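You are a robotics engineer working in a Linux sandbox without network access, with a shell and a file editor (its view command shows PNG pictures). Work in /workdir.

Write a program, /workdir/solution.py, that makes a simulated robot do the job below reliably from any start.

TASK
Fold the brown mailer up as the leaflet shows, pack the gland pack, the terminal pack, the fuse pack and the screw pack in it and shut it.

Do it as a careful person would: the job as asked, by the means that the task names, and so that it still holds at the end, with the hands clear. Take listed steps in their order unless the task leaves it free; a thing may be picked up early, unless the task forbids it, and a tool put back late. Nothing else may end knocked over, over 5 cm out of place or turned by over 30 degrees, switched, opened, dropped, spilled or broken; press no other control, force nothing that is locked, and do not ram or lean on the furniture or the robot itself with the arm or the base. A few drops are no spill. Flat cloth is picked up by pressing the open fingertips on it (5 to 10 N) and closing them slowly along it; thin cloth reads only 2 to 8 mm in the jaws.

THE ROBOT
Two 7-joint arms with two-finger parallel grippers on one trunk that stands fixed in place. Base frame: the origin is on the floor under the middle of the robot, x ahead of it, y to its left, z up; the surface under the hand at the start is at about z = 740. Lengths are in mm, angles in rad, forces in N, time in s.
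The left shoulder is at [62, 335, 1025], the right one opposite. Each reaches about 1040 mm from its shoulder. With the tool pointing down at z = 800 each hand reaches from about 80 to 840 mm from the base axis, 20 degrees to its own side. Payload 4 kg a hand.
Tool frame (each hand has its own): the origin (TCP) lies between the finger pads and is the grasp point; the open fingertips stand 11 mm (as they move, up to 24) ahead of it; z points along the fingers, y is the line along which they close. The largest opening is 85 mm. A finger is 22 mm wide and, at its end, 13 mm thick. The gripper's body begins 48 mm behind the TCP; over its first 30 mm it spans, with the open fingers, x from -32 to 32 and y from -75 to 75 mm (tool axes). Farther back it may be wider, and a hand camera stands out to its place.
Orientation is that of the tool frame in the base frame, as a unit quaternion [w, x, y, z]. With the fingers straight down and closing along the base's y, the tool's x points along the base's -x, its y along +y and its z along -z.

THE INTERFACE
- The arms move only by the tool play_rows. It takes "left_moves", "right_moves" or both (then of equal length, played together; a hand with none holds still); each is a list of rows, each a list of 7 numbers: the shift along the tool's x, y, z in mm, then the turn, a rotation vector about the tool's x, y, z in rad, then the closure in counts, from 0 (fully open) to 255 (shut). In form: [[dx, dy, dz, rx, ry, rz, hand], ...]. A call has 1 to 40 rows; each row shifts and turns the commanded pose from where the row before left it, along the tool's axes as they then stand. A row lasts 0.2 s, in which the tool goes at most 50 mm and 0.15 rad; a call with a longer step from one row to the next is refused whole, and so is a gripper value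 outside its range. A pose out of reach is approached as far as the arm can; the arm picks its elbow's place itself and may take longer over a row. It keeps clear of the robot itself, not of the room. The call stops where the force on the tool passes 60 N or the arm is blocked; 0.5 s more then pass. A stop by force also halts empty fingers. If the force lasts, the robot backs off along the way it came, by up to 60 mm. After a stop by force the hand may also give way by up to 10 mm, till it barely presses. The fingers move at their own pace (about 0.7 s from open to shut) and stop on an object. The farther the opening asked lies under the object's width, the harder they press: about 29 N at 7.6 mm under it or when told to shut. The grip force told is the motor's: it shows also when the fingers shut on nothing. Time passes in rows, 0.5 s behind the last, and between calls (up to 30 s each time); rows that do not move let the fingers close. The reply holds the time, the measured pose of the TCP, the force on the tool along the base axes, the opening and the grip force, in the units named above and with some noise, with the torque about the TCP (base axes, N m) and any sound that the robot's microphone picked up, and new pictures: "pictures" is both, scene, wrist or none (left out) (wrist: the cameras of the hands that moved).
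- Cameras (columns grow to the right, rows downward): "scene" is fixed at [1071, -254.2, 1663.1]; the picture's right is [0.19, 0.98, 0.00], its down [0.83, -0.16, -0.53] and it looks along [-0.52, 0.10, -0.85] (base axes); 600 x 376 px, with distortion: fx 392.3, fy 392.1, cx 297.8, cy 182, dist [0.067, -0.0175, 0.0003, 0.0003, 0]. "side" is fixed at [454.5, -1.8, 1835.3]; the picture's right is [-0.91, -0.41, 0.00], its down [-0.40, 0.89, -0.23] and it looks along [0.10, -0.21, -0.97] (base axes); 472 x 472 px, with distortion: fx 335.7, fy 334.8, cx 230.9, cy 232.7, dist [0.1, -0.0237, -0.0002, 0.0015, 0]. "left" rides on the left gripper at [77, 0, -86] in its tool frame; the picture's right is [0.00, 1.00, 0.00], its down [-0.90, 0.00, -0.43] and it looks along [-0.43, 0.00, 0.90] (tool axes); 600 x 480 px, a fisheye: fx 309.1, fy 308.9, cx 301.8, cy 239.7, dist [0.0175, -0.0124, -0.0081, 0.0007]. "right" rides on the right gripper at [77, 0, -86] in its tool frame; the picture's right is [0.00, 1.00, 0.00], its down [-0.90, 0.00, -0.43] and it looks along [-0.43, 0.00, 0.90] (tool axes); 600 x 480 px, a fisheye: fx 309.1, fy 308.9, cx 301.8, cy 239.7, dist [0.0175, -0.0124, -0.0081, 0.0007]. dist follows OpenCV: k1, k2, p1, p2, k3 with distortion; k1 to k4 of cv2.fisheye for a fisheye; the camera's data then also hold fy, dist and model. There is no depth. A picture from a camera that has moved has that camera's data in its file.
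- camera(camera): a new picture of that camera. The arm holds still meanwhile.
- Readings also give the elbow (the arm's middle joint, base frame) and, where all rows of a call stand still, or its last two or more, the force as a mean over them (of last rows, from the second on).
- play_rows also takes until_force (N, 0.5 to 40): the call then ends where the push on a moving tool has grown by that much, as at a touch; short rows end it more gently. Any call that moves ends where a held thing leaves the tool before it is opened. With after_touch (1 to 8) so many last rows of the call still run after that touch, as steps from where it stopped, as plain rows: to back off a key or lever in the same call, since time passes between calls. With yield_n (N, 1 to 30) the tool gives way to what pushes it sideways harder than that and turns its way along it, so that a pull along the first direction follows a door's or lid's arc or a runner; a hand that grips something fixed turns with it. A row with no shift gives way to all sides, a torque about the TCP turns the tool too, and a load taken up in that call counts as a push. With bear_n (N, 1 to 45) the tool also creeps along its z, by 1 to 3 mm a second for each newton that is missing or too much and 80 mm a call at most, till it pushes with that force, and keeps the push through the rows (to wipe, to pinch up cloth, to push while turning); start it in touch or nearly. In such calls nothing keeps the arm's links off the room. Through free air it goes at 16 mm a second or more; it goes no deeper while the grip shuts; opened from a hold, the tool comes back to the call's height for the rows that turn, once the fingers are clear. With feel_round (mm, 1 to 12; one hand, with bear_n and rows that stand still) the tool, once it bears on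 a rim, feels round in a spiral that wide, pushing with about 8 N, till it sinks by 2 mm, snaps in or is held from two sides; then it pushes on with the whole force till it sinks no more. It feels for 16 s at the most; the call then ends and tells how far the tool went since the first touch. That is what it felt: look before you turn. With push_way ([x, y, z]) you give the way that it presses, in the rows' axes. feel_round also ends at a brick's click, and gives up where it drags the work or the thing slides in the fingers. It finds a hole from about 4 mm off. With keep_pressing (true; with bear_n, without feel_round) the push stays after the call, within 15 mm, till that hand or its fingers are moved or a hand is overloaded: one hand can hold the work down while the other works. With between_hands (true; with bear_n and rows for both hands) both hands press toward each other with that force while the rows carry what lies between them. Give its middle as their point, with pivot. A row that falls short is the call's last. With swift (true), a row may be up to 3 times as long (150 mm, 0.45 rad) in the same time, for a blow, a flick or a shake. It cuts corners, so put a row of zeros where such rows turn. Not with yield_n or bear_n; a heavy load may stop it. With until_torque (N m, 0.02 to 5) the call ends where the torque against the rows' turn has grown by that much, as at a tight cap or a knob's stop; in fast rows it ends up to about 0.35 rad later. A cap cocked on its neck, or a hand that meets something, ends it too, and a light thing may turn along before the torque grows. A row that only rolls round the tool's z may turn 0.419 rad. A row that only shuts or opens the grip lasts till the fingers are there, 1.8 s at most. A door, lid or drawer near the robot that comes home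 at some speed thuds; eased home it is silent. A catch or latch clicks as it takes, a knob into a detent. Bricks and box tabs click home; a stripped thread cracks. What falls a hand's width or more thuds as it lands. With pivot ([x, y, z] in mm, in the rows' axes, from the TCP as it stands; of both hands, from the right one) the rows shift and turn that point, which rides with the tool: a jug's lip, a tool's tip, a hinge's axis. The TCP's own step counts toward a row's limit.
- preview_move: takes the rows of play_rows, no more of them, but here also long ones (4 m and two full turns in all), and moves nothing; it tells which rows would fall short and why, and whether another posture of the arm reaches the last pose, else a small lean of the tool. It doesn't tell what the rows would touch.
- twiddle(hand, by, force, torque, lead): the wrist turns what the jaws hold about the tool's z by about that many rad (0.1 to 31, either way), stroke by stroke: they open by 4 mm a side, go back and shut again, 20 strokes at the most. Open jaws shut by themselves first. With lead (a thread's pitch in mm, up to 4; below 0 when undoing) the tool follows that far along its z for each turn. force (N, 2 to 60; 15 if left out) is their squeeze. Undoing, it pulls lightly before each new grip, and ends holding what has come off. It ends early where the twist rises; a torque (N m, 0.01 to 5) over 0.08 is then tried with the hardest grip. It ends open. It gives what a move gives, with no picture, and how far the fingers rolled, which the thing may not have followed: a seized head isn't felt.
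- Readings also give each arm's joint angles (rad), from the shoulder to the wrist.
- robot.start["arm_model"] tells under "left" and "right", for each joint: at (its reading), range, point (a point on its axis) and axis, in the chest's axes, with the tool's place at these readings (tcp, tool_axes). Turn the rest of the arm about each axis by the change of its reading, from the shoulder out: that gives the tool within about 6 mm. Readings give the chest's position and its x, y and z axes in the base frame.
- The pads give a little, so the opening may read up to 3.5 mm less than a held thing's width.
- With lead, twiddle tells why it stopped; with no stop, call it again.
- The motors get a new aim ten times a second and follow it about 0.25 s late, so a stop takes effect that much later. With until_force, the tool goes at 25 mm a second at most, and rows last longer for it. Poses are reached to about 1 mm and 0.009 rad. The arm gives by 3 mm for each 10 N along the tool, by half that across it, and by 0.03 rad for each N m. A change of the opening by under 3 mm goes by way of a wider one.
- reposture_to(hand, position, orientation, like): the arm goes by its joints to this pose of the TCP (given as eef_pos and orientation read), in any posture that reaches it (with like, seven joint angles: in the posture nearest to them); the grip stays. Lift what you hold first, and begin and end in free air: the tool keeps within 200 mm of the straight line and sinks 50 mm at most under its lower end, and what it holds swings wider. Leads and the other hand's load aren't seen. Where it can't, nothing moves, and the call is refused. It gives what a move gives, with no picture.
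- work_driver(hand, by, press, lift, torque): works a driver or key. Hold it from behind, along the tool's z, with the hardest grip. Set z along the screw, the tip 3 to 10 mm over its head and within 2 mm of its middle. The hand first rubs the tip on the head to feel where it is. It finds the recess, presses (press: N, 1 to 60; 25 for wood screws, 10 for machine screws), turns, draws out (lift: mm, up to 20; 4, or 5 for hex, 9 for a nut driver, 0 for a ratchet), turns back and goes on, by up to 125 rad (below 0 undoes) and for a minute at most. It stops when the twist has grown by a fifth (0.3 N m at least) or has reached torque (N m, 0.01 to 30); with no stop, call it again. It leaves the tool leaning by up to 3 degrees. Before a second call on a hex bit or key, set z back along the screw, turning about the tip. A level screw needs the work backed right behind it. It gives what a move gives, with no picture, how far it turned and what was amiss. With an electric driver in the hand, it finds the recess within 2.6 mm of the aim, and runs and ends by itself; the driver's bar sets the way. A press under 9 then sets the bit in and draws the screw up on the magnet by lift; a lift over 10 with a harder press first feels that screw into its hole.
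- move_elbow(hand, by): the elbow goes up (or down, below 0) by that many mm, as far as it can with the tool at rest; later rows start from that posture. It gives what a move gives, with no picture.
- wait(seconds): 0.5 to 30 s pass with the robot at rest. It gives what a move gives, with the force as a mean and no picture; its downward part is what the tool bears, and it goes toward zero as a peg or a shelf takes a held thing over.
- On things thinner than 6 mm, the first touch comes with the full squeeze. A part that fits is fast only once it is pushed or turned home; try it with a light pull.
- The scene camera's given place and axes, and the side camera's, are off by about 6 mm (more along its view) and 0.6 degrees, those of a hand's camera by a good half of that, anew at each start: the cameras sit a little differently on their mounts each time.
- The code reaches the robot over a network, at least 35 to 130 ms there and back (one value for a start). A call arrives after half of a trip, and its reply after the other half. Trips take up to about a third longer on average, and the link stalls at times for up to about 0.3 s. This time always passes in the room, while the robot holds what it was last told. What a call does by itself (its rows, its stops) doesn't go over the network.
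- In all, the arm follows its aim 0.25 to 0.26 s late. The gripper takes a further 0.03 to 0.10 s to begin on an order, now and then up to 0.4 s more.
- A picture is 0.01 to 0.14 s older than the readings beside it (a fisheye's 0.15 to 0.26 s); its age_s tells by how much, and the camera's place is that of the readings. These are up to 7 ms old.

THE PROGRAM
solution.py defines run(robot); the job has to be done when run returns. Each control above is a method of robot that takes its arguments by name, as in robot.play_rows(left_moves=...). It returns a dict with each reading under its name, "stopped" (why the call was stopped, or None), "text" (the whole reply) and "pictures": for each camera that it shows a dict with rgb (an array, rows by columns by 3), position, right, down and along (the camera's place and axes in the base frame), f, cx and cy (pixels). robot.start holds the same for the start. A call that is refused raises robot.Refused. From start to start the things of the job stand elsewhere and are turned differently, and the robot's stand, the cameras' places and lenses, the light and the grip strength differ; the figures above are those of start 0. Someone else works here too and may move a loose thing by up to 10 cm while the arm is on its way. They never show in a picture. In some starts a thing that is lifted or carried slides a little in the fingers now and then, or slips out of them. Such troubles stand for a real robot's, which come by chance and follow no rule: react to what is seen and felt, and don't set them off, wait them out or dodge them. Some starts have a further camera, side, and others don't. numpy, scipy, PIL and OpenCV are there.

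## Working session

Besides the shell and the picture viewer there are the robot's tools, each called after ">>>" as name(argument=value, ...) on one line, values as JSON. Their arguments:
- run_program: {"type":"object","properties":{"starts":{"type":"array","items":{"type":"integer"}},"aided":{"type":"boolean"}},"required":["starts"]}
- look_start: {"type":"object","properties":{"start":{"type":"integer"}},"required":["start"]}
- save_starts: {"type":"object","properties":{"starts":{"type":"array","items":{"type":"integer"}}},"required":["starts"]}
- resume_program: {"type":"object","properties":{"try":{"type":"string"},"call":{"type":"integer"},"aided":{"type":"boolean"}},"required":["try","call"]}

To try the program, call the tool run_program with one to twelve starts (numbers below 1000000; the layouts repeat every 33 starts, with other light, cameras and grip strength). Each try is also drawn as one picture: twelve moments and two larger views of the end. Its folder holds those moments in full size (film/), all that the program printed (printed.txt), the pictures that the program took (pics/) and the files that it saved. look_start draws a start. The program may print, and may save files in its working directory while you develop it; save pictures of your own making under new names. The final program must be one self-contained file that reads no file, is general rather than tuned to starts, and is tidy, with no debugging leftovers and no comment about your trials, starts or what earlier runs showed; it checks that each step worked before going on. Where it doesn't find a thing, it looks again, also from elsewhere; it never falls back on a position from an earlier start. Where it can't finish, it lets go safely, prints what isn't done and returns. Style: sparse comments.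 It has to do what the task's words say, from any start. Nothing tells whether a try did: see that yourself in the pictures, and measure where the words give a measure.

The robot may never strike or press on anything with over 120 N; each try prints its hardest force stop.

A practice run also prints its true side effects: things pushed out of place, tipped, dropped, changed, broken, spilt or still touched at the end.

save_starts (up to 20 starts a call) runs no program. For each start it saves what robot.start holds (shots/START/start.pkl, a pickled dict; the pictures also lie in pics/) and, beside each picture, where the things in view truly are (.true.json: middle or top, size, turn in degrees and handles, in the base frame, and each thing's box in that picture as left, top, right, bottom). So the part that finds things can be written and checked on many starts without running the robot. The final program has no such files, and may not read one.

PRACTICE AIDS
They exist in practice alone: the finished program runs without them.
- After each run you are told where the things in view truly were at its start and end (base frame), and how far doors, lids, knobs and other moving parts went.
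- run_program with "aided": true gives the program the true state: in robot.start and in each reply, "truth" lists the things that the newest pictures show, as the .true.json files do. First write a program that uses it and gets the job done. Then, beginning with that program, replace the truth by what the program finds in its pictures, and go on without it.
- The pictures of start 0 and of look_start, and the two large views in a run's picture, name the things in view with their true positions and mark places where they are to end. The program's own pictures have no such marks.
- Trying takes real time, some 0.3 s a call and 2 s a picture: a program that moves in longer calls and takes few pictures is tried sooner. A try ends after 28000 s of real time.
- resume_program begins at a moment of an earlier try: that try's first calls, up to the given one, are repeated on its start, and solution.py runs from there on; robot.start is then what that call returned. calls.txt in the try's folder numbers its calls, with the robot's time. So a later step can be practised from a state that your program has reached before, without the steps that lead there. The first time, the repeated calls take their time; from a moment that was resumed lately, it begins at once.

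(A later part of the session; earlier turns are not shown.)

```bash
cd /workdir; cat src/b_see.py
```

```text
def mailer_panels():
    """name: (parent, a point of the hinge, the way from the hinge into the panel, outline), as cut from the flat sheet."""
    def mirrored(half):
        return half + [(-u, v) for u, v in half[::-1]]

    panels = {"base": (None, (0, 0), (0, 1), mirrored([(103.2, -64), (103.2, 64)])),
              "front": ("base", (0, -64), (0, -1), mirrored([(3, -116.5), (9, -120.5), (11, -127), (100, -127), (100, -64)])),
              "back": ("base", (0, 64), (0, 1), mirrored([(100, 64), (100, 126.8)])),
              "lid": ("back", (0, 126.8), (0, 1), mirrored([(94, 126.8), (94, 251.5)])),
              "tuck": ("lid", (0, 251.5), (0, 1), mirrored([(88, 251.5), (88, 288), (85.5, 298), (78.5, 305.5), (69, 308.5)]))}
    ear = [(100, 66.5), (159, 66.5), (159.4, 109), (133, 123), (100, 125)]
    for s in SIDES:
        for name, parent, hinge, outline in (
                ("front ear", "front", 100, [(u, -v) for u, v in ear]),
                ("back ear", "back", 100, ear),
                ("wing", "lid", 92, [(92, 130), (108, 134.5), (118.5, 141.5), (128.5, 153), (139.3, 169.3), (146.5, 185), (146.5, 226.8), (92, 245)]),
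                ("outer", "base", 103.2, [(103.2, -65), (166.3, -65), (166.3, 65), (103.2, 65)]),
                ("top", ("outer", s), 166.3, [(166.3, -62), (173.2, -62), (173.2, 62), (166.3, 62)]),
                ("inner", ("top", s), 173.2, [(173.2, -61), (233.7, -58.5), (233.7, -45), (237, -43), (237, -25), (233.7, -23),
                                              (233.7, 23), (237, 25), (237, 43), (233.7, 45), (233.7, 58.5), (173.2, 61)])):
            panels[name, s] = parent, (s * hinge, 0), (s, 0), [(s * u, v) for u, v in outline]
    return panels


def along(outline, spacing):
    """Points along an outline, and its direction at each."""
    points, ways = [], []
    for a, b in zip(np.array(outline, float), np.roll(outline, -1, 0)):
        count = int(np.ceil(np.linalg.norm(b - a) / spacing))
        points += [a + (b - a) * (i + 0.5) / count for i in range(count)]
        ways += [(b - a) / np.linalg.norm(b - a)] * count
    return np.c_[points, np.full(len(points), 1.5)], np.c_[ways, np.zeros(len(ways))]


def within(outline, spacing=9, margin=4.5):
    """Points over a panel, clear of its rim."""
    shape = np.float32(outline)
    us, vs = (np.arange(low + 5, high, spacing) for low, high in zip(shape.min(0), shape.max(0)))
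    return np.array([(u, v, 1.5) for u in us for v in vs if cv2.pointPolygonTest(shape, (float(u), float(v)), True) > margin]).reshape(-1, 3)


PANELS = mailer_panels()
PACKS = {"terminal pack": (68, 40, 20), "gland pack": (70, 44, 22), "fuse pack": (56, 36, 18), "screw pack": (50, 34, 18)}
CORNERS = np.array([(x, y, z) for x in (-0.5, 0.5) for y in (-0.5, 0.5) for z in (0, 1)])
HINGES = list(PANELS)[1:]
RIMS = {name: along(panel[3], 6) for name, panel in PANELS.items()}
FACES = {name: within(panel[3]) for name, panel in PANELS.items()}


def frames(place, folds):
    """For each panel, the turn and shift from the flat sheet to the base frame; place is (x, y, yaw)."""
    found = {"base": (rz(place[2]), np.array([place[0], place[1], TABLE]))}
    for name in HINGES:
        parent, point, (du, dv), _ = PANELS[name]
        (R, p), turn, point = found[parent], rot([dv, -du, 0], folds.get(name, 0)), np.array([*point, 1.5])
        found[name] = R @ turn, p + R @ (point - turn @ point)
    return found


def spread(place, folds, points, names=PANELS):
    return np.vstack([points[name] @ R.T + p for name, (R, p) in frames(place, folds).items() if name in names])


class View:
    """A picture, with its colours told relative to the table's."""

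    def __init__(self, camera, shot, eyes):
        self.camera, self.shot, self.eyes = camera, shot, eyes
        self.axes = np.array([shot["right"], shot["down"], shot["along"]])
        rgb = cv2.GaussianBlur(shot["rgb"].astype(np.float32), (0, 0), 0.7) + 4
        if camera not in eyes.table:
            seen = self.sample(rgb, plane(np.arange(420, 760, 8), np.arange(-550, 550, 8), 0)).reshape(-1, 3)
            seen = seen[seen.mean(1) > 55]
            warm = seen[:, 0] / seen[:, 2]
            eyes.table[camera] = np.median(seen[(warm > np.percentile(warm, 8)) & (warm < np.percentile(warm, 40))], 0)
        red, green, blue = cv2.split(np.log(rgb / eyes.table[camera]))
        self.tan = np.exp(red) - np.exp(blue)
        self.warm, self.green, self.light = red - blue, green - (red + blue) / 2, (red + green + blue) / 3
        self.card = (self.warm > 0.38) & (self.warm < 0.85) & (abs(self.green - 0.02) < 0.1) & (self.light > -1.3) & (self.light < 0.35)
        self.bare = (abs(self.warm) < 0.09) & (abs(self.green) < 0.05) & (self.light > -0.55) & (self.light < 0.35)
        self.paper = (self.light > 0) & (abs(self.warm - 0.2) < 0.17) & (abs(self.green) < 0.06)
        self.behind = (self.warm < 0.3) & (self.light > -0.7)

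    def coloured(self, pack):
        warm, green, light = self.warm, self.green, self.light
        return {"terminal pack": (green > 0.07) & (warm < 0.3) & (light > -1.6),
                "gland pack": (warm + 2 * green < -0.17) & (warm < 0) & (light > -1.6),
                "fuse pack": ((warm > 0.85) | (warm / 2 - green > 0.34) | (warm > 0.25) & (light > 0.33)) & (warm > 0.25) & (light > -1),
                "screw pack": (abs(warm - 0.14) < 0.11) & (abs(green) < 0.05) & (light > 0.2)}[pack]

    def project(self, points, mount=None):
        mount = self.eyes.mounts[self.camera] if mount is None else mount
        shot, k = self.shot, self.shot["dist"]
        x, y, z = np.moveaxis(((points - shot["position"]) @ self.axes.T - mount[:3]) @ rot(mount[3:], 1), -1, 0)
        if shot["model"] == "fisheye":
            r = np.hypot(x, y) + 1e-9
            angle = np.minimum(np.arctan2(r, z), 1.3)
            scale = angle * np.polyval([*k[::-1], 1], angle ** 2) / r
            a, b = x * scale, y * scale
        else:
            x, y = x / np.maximum(z, 1), y / np.maximum(z, 1)
            r2 = np.minimum(x * x + y * y, 2)
            scale = np.polyval([k[4], k[1], k[0], 1], r2)
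            a, b = x * scale + 2 * k[2] * x * y + k[3] * (r2 + 2 * x * x), y * scale + k[2] * (r2 + 2 * y * y) + 2 * k[3] * x * y
        return np.stack([shot["f"] * a + shot["cx"], shot["fy"] * b + shot["cy"]], -1)

    def sample(self, image, points):
        return pixels(image, self.project(points))

    def cover(self, panels):
        """How much more card than bare table the panels' outlines take in."""
        drawn = np.zeros(self.card.shape, np.uint8)
        for at in np.split(self.project(np.vstack(panels)), np.cumsum([len(panel) for panel in panels])[:-1]):
            cv2.fillPoly(drawn, [np.int32(at * 16)], 1, shift=4)
        return np.count_nonzero(drawn & self.card) - np.count_nonzero(drawn & self.bare)

    def edges(self, place, folds, reach):
        """Where the card ends in the picture, for the points of the model's silhouette.
        Gives each point's panel and place on the sheet, the picture's normal there and the edge's offset along it."""
        drawn, found = np.zeros(self.card.shape, np.uint8), []
        seen = {name: self.project(RIMS[name][0] @ R.T + p) for name, (R, p) in frames(place, folds).items()}
        for at in seen.values():
            cv2.fillPoly(drawn, [np.int32(at * 16)], 1, shift=4)
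        steps = np.arange(-reach - 3, reach + 4)
        for name, (R, p) in frames(place, folds).items():
            (points, ways), at = RIMS[name], seen[name]
            way = self.project((points + ways) @ R.T + p) - at
            size = np.linalg.norm(way, axis=1, keepdims=True)
            normal = way[:, ::-1] * (1, -1) / (size + 1e-9)
            one, other = (pixels(drawn, (at + k * normal)[:, None])[:, 0] for k in (2.5, -2.5))
            normal *= np.sign(other - one)[:, None]
            thick = np.sign(((self.project((points + (0, 0, 1)) @ R.T + p) - at) * normal).sum(1))
            points = points + np.outer(thick, (0, 0, 1.5))
            at = self.project(points @ R.T + p)
            line = at[:, None] + steps[:, None] * normal[:, None]
            tan, card, behind, model = (pixels(image, line) for image in (self.tan, self.card, self.behind, drawn))
            drop = (tan[:, 2:-4] - tan[:, 4:-2]) * (card[:, :-6] > 0.5) * (behind[:, 6:] > 0.5) / (1 + (steps[3:-3] / reach) ** 2)
            best, rows = drop.argmax(1), np.arange(len(at))
            across = np.stack([tan[rows, best + k] for k in range(7)], 1)
            level = np.clip((across[:, 1:-1] - across[:, -1:]) / np.maximum(across[:, :1] - across[:, -1:], 1e-3), 0, 1)
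            offset = steps[best + 3] + level.sum(1) - 2.5
            good = (abs(other - one) > 0.9) & (drop[rows, best] > 0.04) & (size[:, 0] > 0.15) & (model[:, reach + 6:].max(1) < 0.5)
            found.append((name, points[good], normal[good], ((at * normal).sum(1) + offset)[good]))
        return found


def pixels(image, at):
    at = np.float32(np.clip(at, -9, 9999))
    return cv2.remap(np.float32(image), at[..., 0], at[..., 1], cv2.INTER_LINEAR)


def descend(cost, x, sizes):
    least = cost(x)
    for step in np.vstack([np.diag(size) for size in sizes]):
        for other in (x + step, x - step):
            if (new := cost(other)) < least:
                x, least = other, new
                break
    return x


def plane(xs, ys, height):
    return np.stack([*np.meshgrid(xs, ys, indexing="ij"), np.full((len(xs), len(ys)), TABLE + height)], -1)


CELL = 5
XS, YS = np.arange(100, 1100, CELL), np.arange(-900, 900, CELL)
SPOTS = plane(XS, YS, 0)[..., :2].reshape(-1, 2)


class Room:
    """The table's near edge and ends, and where the leaflet's stand begins."""

    def __init__(self, views, blank):
        clear = np.uint8(sum(view.sample(view.bare, plane(XS, YS, 0)) for view in views) > 0.7)
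        first = np.argmax(clear[:, abs(YS) < 500].mean(1) > 0.25)
        self.edge, self.ends = XS[first], YS[clear[first:first + 60].mean(0) > 0.4][[0, -1]]
        for name in PANELS:
            rim = (spread(blank, {}, {name: RIMS[name][0]}, [name])[:, :2] - (XS[0], YS[0])) / CELL
            cv2.fillPoly(clear, [np.int32(rim[:, ::-1])], 1)
        taken = cv2.morphologyEx(1 - clear, cv2.MORPH_OPEN, np.ones((3, 3)))
        taken[:first + 50], taken[:, abs(YS) > 480] = 0, 0
        taken = np.pad(taken, 1)
        taken = (taken & cv2.dilate(cv2.erode(taken, np.ones((19, 19))), np.ones((37, 37))))[1:-1, 1:-1]
        taken[np.argmax(taken.any(1)) + 22:] = 0
        if taken.any():
            cv2.fillConvexPoly(taken, cv2.convexHull(cv2.findNonZero(taken)), 1)
        self.front = np.where(taken.any(0), XS[taken.argmax(0)], XS[-1])
        self.stand = self.front.min()

    def overlap(self, points):
        """How far each point lies beyond the stand's foot."""
        return points[:, 0] - np.interp(points[:, 1], YS, self.front)

    def open(self, margin):
        """Which of the spots lie on the table, that far from its edges and from the stand."""
        x, y = SPOTS.T
        return (x > self.edge + margin) & (y > self.ends[0] + margin) & (y < self.ends[1] - margin) & np.all(
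            [self.overlap(SPOTS + (0, aside)) < -margin for aside in (-margin, 0, margin)], 0)


class Eyes:
    """Finds things in the pictures, and learns how each camera really sits on its mount."""

    def __init__(self, robot):
        self.robot, self.table = robot, {}
        self.mounts = {camera: np.zeros(6) for camera in ("scene", "side", *HANDS)}
        self.first = [View(camera, shot, self) for camera, shot in robot.start["pictures"].items()]
        self.fixed = [view.camera for view in self.first if view.camera not in HANDS]

    def look(self, *cameras):
        return [View(camera, self.robot.camera(camera=camera)["pictures"][camera], self) for camera in cameras]

    def find_blank(self, views):
        """The place of the flat sheet, roughly, from a search over the whole table."""
        cell, half = 6, 55
        xs, ys = np.arange(-100, 1250, cell), np.arange(-900, 900, cell)
        votes = np.clip(sum(view.sample(np.float32(view.card) - view.bare, plane(xs, ys, 3)) for view in views), -2, 2)
        best = -np.inf, None
        for yaw in range(0, 360, 4):
            shape = np.zeros((2 * half + 1,) * 2, np.float32)
            for *_, outline in PANELS.values():
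                cv2.fillPoly(shape, [np.int32((outline @ rz(yaw)[:2, :2].T / cell + half)[:, ::-1] * 16)], 1, shift=4)
            fit = cv2.matchTemplate(votes, 2 * shape - cv2.dilate(shape, np.ones((7, 7))), cv2.TM_CCORR)
            i, j = np.unravel_index(fit.argmax(), fit.shape)
            best = max(best, (fit[i, j], (xs[i + half], ys[j + half], yaw)), key=lambda pair: pair[0])
        return np.array(best[1], float)

    def find_leaflet(self, views, near):
        """The middle of the leaflet's foot, and the way that it is turned."""
        across, up = (part.ravel() for part in np.meshgrid(np.arange(-266.0, 267, 4), np.arange(-42.0, 130, 4)))
        points = np.c_[np.where(up > 0, up * cs(55)[0], up), across, np.maximum(up, 0) * cs(55)[1]].reshape(-1, 134, 3)
        face = ((up > 0) & (abs(across) < 210)).reshape(-1, 134)
        masks = [(view, np.float32(view.paper & ~view.bare), np.float32(view.bare)) for view in views if view.camera in HANDS]

        def cost(place):
            at = points @ rz(place[2]).T + (*place[:2], TABLE)
            return sum((view.sample(paper, at) * (1 - 2 * face) + view.sample(bare, at) * face).sum() for view, paper, bare in masks)

        sizes = np.outer((40, 40, 20, 20, 10, 10, 5, 5, 2.5, 2.5, 1), (0.6, 1.5, 0.2))
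        return min((descend(cost, np.array(place, float), sizes) for place in near), key=cost)

    def spot_pack(self, views, pack, allowed):
        """Where the views agree on a small patch of the pack's colour, and in about how many it shows."""
        radius = CELL * np.hypot(*np.mgrid[-12:13, -12:13])
        middle, ring = (np.float32(part) / part.sum() for part in (radius < 22, (radius > 48) & (radius < 60)))
        points, score = plane(XS, YS, PACKS[pack][2] - 3), 0
        for view in views:
            colour, bare, card = (view.sample(image, points) for image in (view.coloured(pack), view.bare, view.card))
            around = np.maximum(cv2.filter2D(bare + card - 2 * colour, -1, ring), 0)
            score = score + cv2.filter2D(colour, -1, middle) * around ** 2 - 0.5 * cv2.filter2D(bare * (1 - colour), -1, middle)
        score = score.ravel() * allowed
        return SPOTS[score.argmax()], score.max()

    def fit_pack(self, view, pack, near):
        """Fits the pack's outline to one close view. Gives its place and the share of its area that disagrees."""
        middle = np.int32(view.project(np.array([*near, TABLE + 10])))
        window = np.s_[max(middle[1] - 110, 0):middle[1] + 110, max(middle[0] - 110, 0):middle[0] + 110]
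        seen = np.float32(view.coloured(pack) | ~(view.bare | view.card))[window]

        def outline(place):
            corners = view.project(CORNERS * PACKS[pack] @ rz(place[2]).T + (*place[:2], TABLE)) - (window[1].start, window[0].start)
            hull = cv2.convexHull(np.int32(corners * 16))
            return cv2.fillConvexPoly(np.zeros(seen.shape, np.uint8), hull, 255, cv2.LINE_AA, 4) / 255

        def misfit(place):
            drawn = outline(place)
            rim = cv2.dilate(drawn, np.ones((9, 9))) - drawn
            return ((drawn * (1 - seen)).sum() + (rim * seen).sum()) / (drawn.sum() + 1)

        sizes = np.outer((6, 6, 3, 3, 1.5, 1.5, 0.7, 0.7, 0.3), (1, 1, 2))
        place = min((descend(misfit, np.r_[near, yaw], sizes) for yaw in range(0, 180, 30)), key=misfit)
        return place, misfit(place)

    def match(self, views, place, folds, hinges):
        """Finds the mailer's place and some of its folds roughly, by the area that it takes up."""
        expected = np.r_[place, [folds.get(name, 0) for name in hinges]]

        def cost(x):
            panels = [RIMS[name][0][::2] @ R.T + p for name, (R, p) in frames(x[:3], {**folds, **dict(zip(hinges, x[3:]))}).items()]
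            return 4 * abs(x - expected).sum() - sum(view.cover(panels) for view in views)

        x = min((np.r_[place, expected[3:] * share] for share in (1, 0.55, 0)), key=cost)
        x = descend(cost, x, np.outer((90, 45, 45, 20, 20, 10, 10, 5, 5, 2.5), [0.5, 0.5, 0.2] + [1] * len(hinges)))
        return x[:3], {**folds, **dict(zip(hinges, x[3:]))}

    def fit(self, views, place, folds, doubt, calibrate=False, reaches=(16, 10, 6, 4, 3)):
        """Fits the mailer to its edges in the views. doubt: for some hinges, how far off their folds may be.
        Gives the place, the folds and the number of edge points that agree."""
        cameras = sorted({view.camera for view in views}) if calibrate else []
        start = np.r_[place, [folds.get(name, 0) for name in doubt], np.zeros(6 * len(cameras))]
        loose = np.r_[30, 30, 10, list(doubt.values()), [k * (1 if camera in HANDS else 2) for camera in cameras for k in (3, 3, 3, 0.3, 0.3, 0.3)]]

        def unpack(x):
            return x[:3], {**folds, **dict(zip(doubt, x[3:]))}, {**self.mounts, **dict(zip(cameras, x[3 + len(doubt):].reshape(-1, 6)))}

        def misses(x):
            place, folds, mounts = unpack(x)
            at = frames(place, folds)
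            return np.concatenate([(view.project(np.vstack([points @ at[name][0].T + at[name][1] for name, points, *_ in edges]), mounts[view.camera])
                                    * np.vstack([edge[2] for edge in edges])).sum(1) - np.concatenate([edge[3] for edge in edges])
                                   for view, edges in zip(views, found)])

        x = start
        for reach in reaches:
            found = [view.edges(*unpack(x)[:2], reach if view.camera in HANDS else max(3, reach // 2)) for view in views]
            miss = misses(x)
            slope = np.array([(misses(x + step) - miss) / 0.01 for step in 0.01 * np.eye(len(x))]).T
            step = np.zeros(len(x))
            for _ in range(6):
                weight = 0.25 / (1 + ((miss + slope @ step) / (reach / 4)) ** 2) ** 2
                normal = slope.T @ (weight[:, None] * slope) + np.diag(loose ** -2.0)
                step = -np.linalg.solve(normal, slope.T @ (weight * miss) + (x - start) / loose ** 2)
            x = x + step
            self.mounts = unpack(x)[2]
        self.debug = found, misses(x), np.sqrt(np.diag(np.linalg.inv(normal)))
        return *unpack(x)[:2], np.count_nonzero(abs(misses(x)) < 1.5)
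```

```bash
cd /workdir; cat src/c_fold.py src/d_pack.py
```

```text
HAND = {1: "left", -1: "right"}
FRONT, BACK, OUT, IN = -90, 90, 0, 180
TIP, OPEN_TIP = 24.0, 11.0
SWING = 40


def counts(width):
    return round(255 * (1 - width / 85))


def tip(width):
    return TIP - (TIP - OPEN_TIP) * (width / 85) ** 2.3


class Folder:
    """Works on the mailer in its own frame: u along its length, v toward the lid, z up from the table.
    Side +1 is the left hand's; places and azimuths are written for it and mirrored for side -1."""

    def __init__(self, arms):
        self.arms = arms
        self.centre, self.yaw = np.array([510.0, 0, TABLE]), 90.0

    def pose(self, side, point, az=FRONT, lean=0, toward=OUT, of=(0, 0, TIP), push=None):
        """The pose that has the tool's point `of` at `point` while it pushes with a force."""
        Q, mirror = rz(self.yaw), np.array([side, 1.0, 1])
        if side < 0:
            az, toward = 180 - az, 180 - toward
        R = Q @ tool(az, lean, toward)
        p = self.centre + Q @ (mirror * point) - R @ (np.array([1.0, side, 1]) * of)
        if push is not None:
            p = p + self.arms.give(HAND[side], Q @ (mirror * push), R)
        return p, R

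    def felt(self, side):
        return np.array([side, 1.0, 1]) * (rz(self.yaw).T @ self.arms.force(HAND[side]))

    def where(self, side, of=(0, 0, TIP)):
        p, R = self.arms.pose(HAND[side])
        return np.array([side, 1.0, 1]) * (rz(self.yaw).T @ (p + R @ (np.array([1.0, side, 1]) * of) - self.centre))

    def go(self, side, *path, **options):
        self.arms.move({HAND[side]: list(path)}, **options)

    def pinch(self, poses):
        self.arms.move({HAND[s]: [pose + (SHUT,)] for s, pose in poses.items()}, hold=4)
        if not all(1.4 < self.arms.opening(HAND[s]) < 5.5 for s in poses):
            raise Trouble("the fingers missed the card")

    def press(self, side, u, v, force, **how):
        self.go(side, self.pose(side, (u, v, 8), **how))
        self.go(side, self.pose(side, (u, v, 3), push=(0, 0, -force), **how), step=8, hold=2)

    def unpress(self, side, u, v, height, **how):
        self.go(side, self.pose(side, (u, v, 5), **how), self.pose(side, (u, v, height), **how))

    def front_wall(self, top):
        s, toe, u = 1, (-11, 0, TIP), 28
        hold = dict(lean=28, of=(0, 6.3, TIP))

        def edge(a, u, drop, force=0, lean=0):
            c, n = cs(a)
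            return self.pose(s, (u, -64 - 63.2 * c - 1.5 * n, 1.5 + 63.2 * n - 1.5 * c - drop), lean=lean, of=toe,
                             push=(0, force * c, force * (0.25 * c - n) * (a > 0)))

        def face(a, u, lean):
            c, n = cs(a)
            return self.pose(s, (u, -64 - 48 * c - 1.5 * n, 1.5 + 48 * n - 1.5 * c), lean=lean, of=toe)

        self.arms.move({HAND[-s]: [self.pose(-s, (25, 32, 40), **hold) + (SHUT,)],
                        HAND[s]: [self.pose(s, (u, -135, 40), of=toe) + (SHUT,)]})
        self.press(-s, 25, 32, 35, **hold)
        self.go(s, self.pose(s, (u, -132, 6), of=toe), self.pose(s, (u, -131, -1), of=toe), step=20)
        self.go(s, edge(0, u, 1.5, 14), step=4); self.show("push")
        self.go(s, *[edge(a, u, 1.5, 14) for a in (3, 6, 9, 13, 17, 21, 25, 29)]); self.show("lift1")
        self.go(s, edge(27, u, 1.5, 2), self.pose(s, (u, -133, 24), of=toe), self.pose(s, (u, -131, 0), of=toe), step=20); self.show("rel")
        self.go(s, edge(0, u, 1.5, 12), step=4)
        self.go(s, *[edge(a, u, d, f) for a, d, f in ((9, 7, 12), (15, 7, 12), (21, 7, 12), (28, 7, 12), (35, 7, 12), (42, 7, 11), (48, 10, 7), (55, 12, 4))]); self.show("lift2")
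        self.go(s, edge(62, 40, 12, 3), edge(70, 55, 12, 3), edge(80, 70, 12, 3), face(90, 75, 0), *[face(a, 75, min(12, (a - 90) / 3)) for a in range(100, top + 1, 10)], hold=2); self.show("top")
        self.arms.wait(5)
        self.go(s, *[face(a, 75, 12) for a in range(top - 15, 60, -15)], self.pose(s, (75, -110, 90), lean=12, of=toe)); self.show("away")
        self.unpress(-s, 25, 32, 110, **hold)

    def hold_flap(self, side):
        how = dict(az=OUT, lean=20, of=(11, 0, OPEN_TIP))
        self.go(side, self.pose(side, (215, 0, 100), **how) + (OPEN,))
        self.press(side, 215, 0, 32, **how)

    def free_flap(self, side):
        self.unpress(side, 215, 0, 100, az=OUT, lean=20, of=(11, 0, OPEN_TIP))

    def back_wall(self, top):
        s, toe, u = 1, (11, 0, TIP), -40

        def edge(a, force, back=0, up=0):
            """The finger's side takes the tuck flap's edge, which overhangs the table, 20 mm from its tip."""
            c, n = cs(a)
            return self.pose(s, (u, 64 + 244 * c + 1.5 * n + back, 244 * n + up), lean=np.interp(a, (15, 45), (20, 0)), toward=BACK,
                             of=(11, 0, TIP - 20), push=(0, -force * c, -force * n))

        def face(a, r=215):
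            c, n = cs(a)
            return self.pose(s, (u, 64 + r * c + 1.5 * n, 1.5 + r * n - 1.5 * c), of=toe)

        self.hold_flap(-s)
        self.go(s, self.pose(s, (150, 200, 270), of=toe) + (SHUT,), edge(0, 0, 14, 120), edge(0, 0, 14, 24))
        self.go(s, edge(0, 0, 5), edge(0, 3), step=6); self.show("push")
        self.go(s, *[edge(a, 3) for a in range(3, 16, 3)]); self.show("15")
        self.go(s, *[edge(a, 3) for a in range(20, 46, 5)]); self.show("45")
        self.go(s, *[edge(a, 0) for a in range(50, 81, 6)], face(90))
        self.go(s, *[face(a) for a in range(96, 133, 6)], face(134, 170), face(131, 110), face(127, 60), face(127, 48), *[face(a, 48) for a in range(135, top + 1, 5)], hold=2); self.show("top")
        self.arms.wait(15); self.show("dwell")
        self.go(s, face(140, 48), face(125, 48), face(124, 110), face(124, 215), *[face(a) for a in range(116, 89, -8)], edge(80, 0), edge(70, 0), self.pose(s, (210, 170, 215))); self.show("away")
        self.free_flap(-s)

    def at_ear(self, s, end, a, z=None, out=0):
        """The fingertip low on an ear's outer face, with the hand leaned away from it."""
        c, n = cs(a)
        az, tilt = FRONT, 26 * np.array([n, end * c])
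        z = z or np.interp(a, (10, 40), (15, 24 if end < 0 else 16))
        if end > 0:
            az = np.interp(a, (0, 80), (OUT, FRONT))
            tilt = tilt * 0.65 + [np.interp(a, (-30, 20, 120), (48, 33, 0)), np.interp(a, (20, 70, 150), (0, -12, 0))]
        else:
            tilt[1] = np.clip(tilt[1], -12, 6)
        off = 1.5 + 10 * np.abs(cs(az + end * a)).sum()
        point = 100 + (45 + out) * c + off * n, end * (64.5 - (45 + out) * n + off * c), z
        return self.pose(s, point, az=az, lean=np.hypot(*tilt), toward=np.degrees(np.arctan2(tilt[1], tilt[0])))

    def ears(self, s, top):
        def fold(end, first):
            self.go(s, *[self.at_ear(s, end, a) for a in range(first, top + 1, 10)])
            self.arms.wait(6); self.show("ear")

        self.go(s, self.pose(s, (215, 130, 130), az=OUT, lean=35) + (SHUT,), self.pose(s, (170, 120, 40), az=OUT, lean=35))
        fold(1, -30)
        self.go(s, self.at_ear(s, 1, 145), self.at_ear(s, 1, 130), self.at_ear(s, 1, 125, out=35), self.at_ear(s, 1, 125, 85, out=35)); self.show("back ear")
        self.go(s, self.pose(s, (150, -40, 90), lean=15), self.at_ear(s, -1, -40, 80))
        fold(-1, -40)
        self.go(s, *[self.at_ear(s, -1, a) for a in range(top - 15, 70, -15)], self.at_ear(s, -1, 80, 90)); self.show("ears")

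    def behind_wing(self, s, u, v, z=135):
        return self.pose(s, (u, v, z), az=OUT, lean=45) + (SHUT,)

    def prop_back(self, s):
        """Pushes the back wall upright by the lid's wing."""
        self.go(s, self.behind_wing(s, 190, 0, 120), self.behind_wing(s, 190, 145), self.behind_wing(s, 136, 145))
        self.go(s, self.behind_wing(s, 136, 79), step=12, hold=3); self.show("nudge")
        self.go(s, self.behind_wing(s, 136, 105), self.behind_wing(s, 200, 105), step=20); self.show("nudged")

    def on_front(self, s, z=32, force=0):
        """Astride the front wall, which then leans out by three degrees."""
        return self.pose(s, (42, -62.5 - 1.5 - 0.052 * z, z), az=OUT, lean=20.2, toward=-8.5, push=(0, 0, -force))

    def hold_front(self, s):
        self.go(s, self.on_front(s, 95) + (counts(45),))
        self.go(s, self.on_front(s), step=25)
        self.pinch({s: self.on_front(s)})
        self.go(s, self.on_front(s, force=12), step=3); self.show("pinch %.1f" % self.arms.opening(HAND[s]))

    def free_front(self, s):
        self.go(s, self.on_front(s))
        self.go(s, self.on_front(s) + (counts(35),), hold=2)
        self.go(s, self.on_front(s, 95), self.pose(s, (190, -50, 130), az=OUT, lean=15))

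    def drag(self, s, y):
        """Slides the mailer sideways by its front wall."""
        self.go(s, self.on_front(s, 110) + (counts(45),))
        self.go(s, self.on_front(s, 42), step=25)
        self.pinch({s: self.on_front(s, 42)})
        self.centre[1] = y
        self.go(s, self.on_front(s, 42), step=12, hold=1); self.show("dragged")
        self.go(s, self.on_front(s, 42) + (counts(35),), hold=2)
        self.go(s, self.on_front(s, 110))

    def astride(self, s, u, z, width, lean=0, v=0, force=0):
        """The inner fingertip at u, the outer one beyond the side wall."""
        return self.pose(s, (u, v, z), lean=lean, toward=FRONT, of=(0, width / 2, tip(width)), push=(0, 0, -force)) + (counts(width),)

    def tipped(self, s, deg):
        """The hand on the front wall, with the mailer tipped about the foot of this hand's side wall."""
        (p, R), Q = self.on_front(s), rz(self.yaw)
        turn, pivot = rot(s * Q[:, 1], deg), self.centre + s * 103.2 * Q[:, 0]
        return pivot + turn @ (p - pivot), turn @ R

    def side_wall(self, s):
        gap = 54

        def under(a, back=0):
            """The fingers' side touches the flap's edge, 20 mm from their tip."""
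            c, n = cs(a)
            az, width = np.interp(a, (54, 86), (OUT, FRONT)), np.interp(a, (78, 94), (0, gap))
            off = np.abs(cs(az)) @ (11, 11) + width / 2
            lean, overlap = np.interp(a, (14, 54), (45, 0)), np.interp(a, (54, 94), (20, 26))
            p, R = self.pose(s, (104.7 + 130 * c + off * cs(lean)[0] + back, 0, 130 * n - off * cs(lean)[1]), az=az, lean=lean, of=(0, 0, tip(width) - overlap))
            return p, R, counts(width)

        def over(b):
            c, n = cs(b)
            r = np.interp(b, (10, 90), (39, 36))
            return self.astride(s, 103.2 - r * n + 7 * c, 65 + r * c + 1.5 * n, gap)

        self.go(s, self.pose(s, (290, 0, 80), az=OUT, lean=45) + (SHUT,), under(14, 22))
        self.go(-s, self.tipped(-s, 4), self.tipped(-s, 8), turn=0.04); self.show("tipped")
        self.go(s, under(14), step=20)
        self.go(-s, self.tipped(-s, 4), self.on_front(-s), self.on_front(-s, force=12), turn=0.04); self.show("under")
        self.go(s, *[under(a) for a in range(18, 55, 4)]); self.show("54")
        self.go(s, *[under(a) for a in range(58, 95, 4)]); self.show("94")
        self.go(s, *[over(b) for b in range(15, 46, 10)]); self.show("45")
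        self.go(s, *[over(b) for b in range(60, 91, 15)]); self.show("90")

    def lock_side(self, s):
        self.go(s, *[self.astride(s, *at) for at in ((60, 60, 54), (64, 50, 50), (69, 40, 44), (71, 28, 39), (71, 18, 38), (71, 9, 38))], step=8, until_force=12); self.show("down")
        self.go(s, *[self.astride(s, *at) for at in ((77, 9, 30), (83, 10, 23), (88, 11, 17), (92, 12, 12), (94, 13, 8))], hold=2); self.show("closed %.1f" % self.arms.opening(HAND[s]))
        self.go(s, self.astride(s, 95.7, 13, 9)[:2] + (SHUT,), hold=2); self.show("shut %.1f" % self.arms.opening(HAND[s]))
        if self.arms.opening(HAND[s]) > 16:
            raise Trouble("the inner wall didn't come down")
        self.go(s, self.astride(s, 95.7, 12, 9, force=14)[:2] + (SHUT,), step=3, hold=1); self.show("push %.1f" % self.arms.opening(HAND[s]))
        self.go(s, self.astride(s, 89, 8, 22), hold=3); self.show("open")
        self.go(s, self.astride(s, 89, 85, 22))

    def seat_side(self, s, clicks):
        """Presses on the wall's top till both tabs have clicked home."""
        for v in (0, 30, -30):
            self.go(s, self.pose(s, (99, v, 100)) + (SHUT,), hold=2)
            self.go(s, self.pose(s, (99, v, 71)), step=8)
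            self.go(s, self.pose(s, (99, v, 66), push=(0, 0, -32)), step=4, hold=2); self.show("pressed")
            self.go(s, self.pose(s, (99, v, 100)))
            if self.arms.clicks >= clicks + 2:
                return

    def flatten_side(self, s):
        """Lays a side wall that has sprung half open flat again."""
        self.go(s, self.pose(s, (50, 0, 140)) + (SHUT,), self.pose(s, (50, 0, 68)))
        self.go(s, *[self.pose(s, (u, 0, z)) for u, z in ((115, 68), (160, 55), (195, 28), (212, 4))], step=15, hold=12); self.show("flat")
        self.go(s, self.pose(s, (212, 0, 110))); self.show("flattened")

    def on_wing(self, s, fold, shut, back=0, shift=(0, 0, 0), upright=0):
        """Holds a wing by its upper edge, folded by an angle, with the lid swung forward by another."""
        turn = rot([1, 0, 0], shut) @ rz(-fold)
        R = rot([1, 0, 0], -upright) @ turn @ tool(OUT)
        p = np.array([92, 66, 64.3]) + turn @ (44, 0, 78) + shift - (TIP + back) * R[:, 2]
        Q, mirror = rz(self.yaw), np.diag([s, 1.0, 1])
        return self.centre + Q @ mirror @ p, Q @ mirror @ R @ np.diag([1.0, s, 1])

    def both(self, path, **options):
        self.arms.move({HAND[s]: path(s) for s in (1, -1)}, **options)

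    def wings(self):
        self.both(lambda s: [self.on_wing(s, 0, 0, 70) + (counts(45),)])
        self.both(lambda s: [self.on_wing(s, 0, 0)], step=25)
        self.pinch({s: self.on_wing(s, 0, 0) for s in SIDES}); self.show("grip")
        self.centre[:2] = 470, 0
        self.both(lambda s: [self.on_wing(s, 0, 0)], step=12); self.show("drawn")
        self.both(lambda s: [self.on_wing(s, a, 0) for a in range(7, 96, 8)], hold=1); self.show("folded")
        self.both(lambda s: [self.on_wing(s, 95, a) for a in np.linspace(0, SWING, 9)[1:]] + [self.on_wing(s, 88, SWING)]); self.show("swung")

    def free_wing(self, s):
        self.go(s, self.on_wing(s, 88, SWING) + (counts(14),), hold=3); self.show("let go")
        self.go(s, self.on_wing(s, 88, SWING, shift=(0, -40, 6), upright=11), step=15)
        self.go(s, self.on_wing(s, 88, SWING, shift=(100, -40, 25), upright=25)); self.show("aside")

    def on_lid(self, s, shut, off=0):
        c, n = cs(shut)
        return self.pose(s, (55, 66 - 105 * n + (1.5 + off) * c, 64.3 + 105 * c + (1.5 + off) * n), lean=12, of=(11, 0, TIP)) + (SHUT,)

    def on_side(self, s, z=66, force=0):
        return self.pose(s, (99.5, 0, z), az=OUT, lean=25, of=(-11, 0, OPEN_TIP), push=(0, 0, -force)) + (OPEN,)

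    def lower_lid(self, s):
        self.free_wing(s)
        self.go(s, self.pose(s, (190, 30, 185), lean=12) + (SHUT,), self.on_lid(s, SWING, 40), self.on_lid(s, SWING, 8))
        self.go(s, self.on_lid(s, SWING, -2), step=5, hold=1); self.show("on lid")
        self.free_wing(-s)
        self.go(-s, self.pose(-s, (190, 0, 110), az=OUT, lean=25) + (OPEN,), self.on_side(-s, 85), self.on_side(-s, 70))
        self.go(-s, self.on_side(-s, force=36), step=5, hold=1); self.show("held")
        self.go(s, *[self.on_lid(s, a) for a in range(SWING + 6, 90, 6)], hold=1); self.show("down")
        self.go(s, *[self.on_lid(s, a) for a in range(82, 30, -8)], self.on_lid(s, 34, 30)); self.show("up")

    def at_tuck(self, s, v, z, push=None, lean=12):
        return self.pose(s, (-20, v, z), lean=lean, toward=FRONT, of=(-11, 0, TIP), push=push)

    def tuck(self, s):
        def face(shut, fold, force=0, r=45):
            (c, n), (c2, n2) = cs(shut), cs(shut + fold)
            off = np.interp(shut + fold, (45, 102), (11, 1.5))
            return self.at_tuck(s, 66 - 124.7 * n - r * n2 + off * c2, 64.3 + 124.7 * c + r * c2 + off * n2, (0, -force * c2, -force * n2))

        def edge(v, z, force=4.5, overlap=14, lean=12):
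            return self.at_tuck(s, v - 1.5 + np.tan(np.radians(lean)) * overlap, z - overlap, (0, force, 0), lean)

        self.go(s, self.at_tuck(s, 0, 225) + (SHUT,), face(40, 0))
        self.go(s, *[face(a, 0) for a in range(45, 88, 7)]); self.show("down")
        self.go(s, *[face(87, a, 4) for a in (12, 24, 34, 42, 50)], step=8); self.show("50")
        self.go(s, face(87, 50, 3, 57), edge(-97, 29, 3, 6), edge(-97, 29), step=6); self.show("edge")
        self.go(s, edge(-90, 42), edge(-82, 62), edge(-77, 88), step=7); self.show("up")
        self.go(s, edge(-55, 88, lean=17), edge(-28, 86, 3.5, lean=22), step=7); self.show("over")
        self.arms.wait(3); self.show("dwell")
        self.go(s, edge(-55, 87, 1, lean=18), edge(-75, 88, 0), edge(-100, 95, 0, lean=5), step=9); self.show("free")

    def tuck_in(self, s):
        def at(v, z, lean=25, force=0):
            return self.pose(s, (-20, v, z), az=OUT, lean=lean, toward=FRONT, of=(0, 25, tip(50)), push=(0, force, 0)) + (counts(50),)

        self.go(s, self.at_tuck(s, -100, 150, lean=0), self.at_tuck(s, -45, 180, lean=0), at(-66, 172, 0), at(-68, 145, 17))
        self.go(s, at(-62, 122), step=14); self.show("near")
        self.go(s, at(-43, 102, force=2), step=6); self.show("face")
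        self.go(s, at(-47, 88, force=2), at(-51, 74, force=2), step=5); self.show("in")
        self.go(s, at(-54, 71, 8, 2), turn=0.06, hold=1); self.show("deep")
        self.go(s, at(-66, 72, 8), at(-66, 130, 0), step=12); self.show("off")

    def press_lid(self, s):
        def at(v, z, force=0):
            return self.pose(s, (-10, v, z), az=OUT, push=(0, 0, -force)) + (SHUT,)

        self.go(s, at(-40, 130), hold=2)
        self.go(s, at(-42, 92), at(-44, 70), step=9); self.show("near")
        self.go(s, at(-44, 66.5, 2), step=4, hold=4); self.show("pressed")
        self.go(s, at(-44, 70), at(-44, 130)); self.show("off")
        self.go(-s, self.on_side(-s), self.on_side(-s, 110)); self.show("end")


SHOULDER = {"left": (62, 335, 1025), "right": (62, -335, 1025)}
BITE = 11


def reaching(hand, point, az, ahead):
    """The fingertips on a point and pointing down, or leaned toward the shoulder where it is far."""
    back = SHOULDER[hand] - np.add(point, (0, 0, 310))
    lean = max(0, np.linalg.norm(back) - 695) / 5.2
    R = tool(az, lean, np.degrees(np.arctan2(back[1], back[0])))
    return np.add(point, (0, 0, 10 * cs(lean)[1])) - ahead * R[:, 2], R


class Grip:
    """A way to hold a pack: by its ends or across, and how far off its middle."""

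    def __init__(self, hand, pack, across=False, off=0):
        self.hand, self.pack, self.across, self.off = hand, pack, across, off
        self.width, self.height = PACKS[pack][across], PACKS[pack][2]

    def azimuth(self, yaw):
        return wrap(yaw + (0 if self.across else 90), 180)

    def at(self, x, y, az, lift=0):
        """The pose that has the pack's underside that high over the table."""
        return reaching(self.hand, (x, y, TABLE + self.height - BITE + lift) + rz(az)[:, 0] * self.off, az, tip(self.width))

    def check(self, arms):
        if not self.width - 6 < arms.opening(self.hand) < self.width + 2.5:
            raise Trouble(f"the {self.pack} isn't held as it should be")

    def pick(self, arms, x, y, yaw, lift):
        hand, az = self.hand, self.azimuth(yaw)
        arms.go(hand, self.at(x, y, az, 55) + (counts(min(85, self.width + 30)),), turn=0.149)
        arms.go(hand, self.at(x, y, az, 22))
        arms.go(hand, self.at(x, y, az), step=8, until_force=9)
        arms.go(hand, self.at(x, y, az) + (SHUT,), hold=3)
        self.check(arms)
        arms.go(hand, self.at(x, y, az, lift), carrying=True)

    def put(self, arms, x, y):
        arms.go(self.hand, self.at(x, y, 0, 35), self.at(x, y, 0, 12), carrying=True)
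        self.check(arms)
        arms.go(self.hand, self.at(x, y, 0), step=6, hold=1, carrying=True)
        arms.go(self.hand, self.at(x, y, 0) + (counts(self.width + 12),), hold=3)
        arms.go(self.hand, self.at(x, y, 0, 100))

    def stow(self, folder, side, u, v):
        """Sets the pack in the mailer, tipped so that the hand clears the side wall."""
        arms, Q = folder.arms, rz(folder.yaw)
        foot = folder.centre + Q @ (side * (u - self.width / 2), v, 0)
        turn = rot(-side * Q[:, 1], np.degrees((18.5 + BITE - self.height) / (self.width + 32)))
        p, R = self.at(*(folder.centre + Q @ (side * u, v, 0))[:2], folder.yaw + FRONT)

        def at(out, forward, lift):
            return foot + turn @ (p - foot) + Q @ (side * out, -forward, lift), turn @ R

        arms.go(self.hand, at(150, 25 + v, 80), at(40, 25 + v, 80), at(0, 0, 70), carrying=True)
        self.check(arms)
        arms.go(self.hand, at(0, 0, 50), carrying=True)
        arms.go(self.hand, at(0, 0, 3), step=5, hold=1, carrying=True, until_force=12); folder.show("set")
        arms.go(self.hand, at(0, 0, 3) + (counts(self.width + 5),), hold=3)
        arms.go(self.hand, at(0, 0, 70), at(60, 40 + v, 90), at(190, 50 + v, 100))
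```

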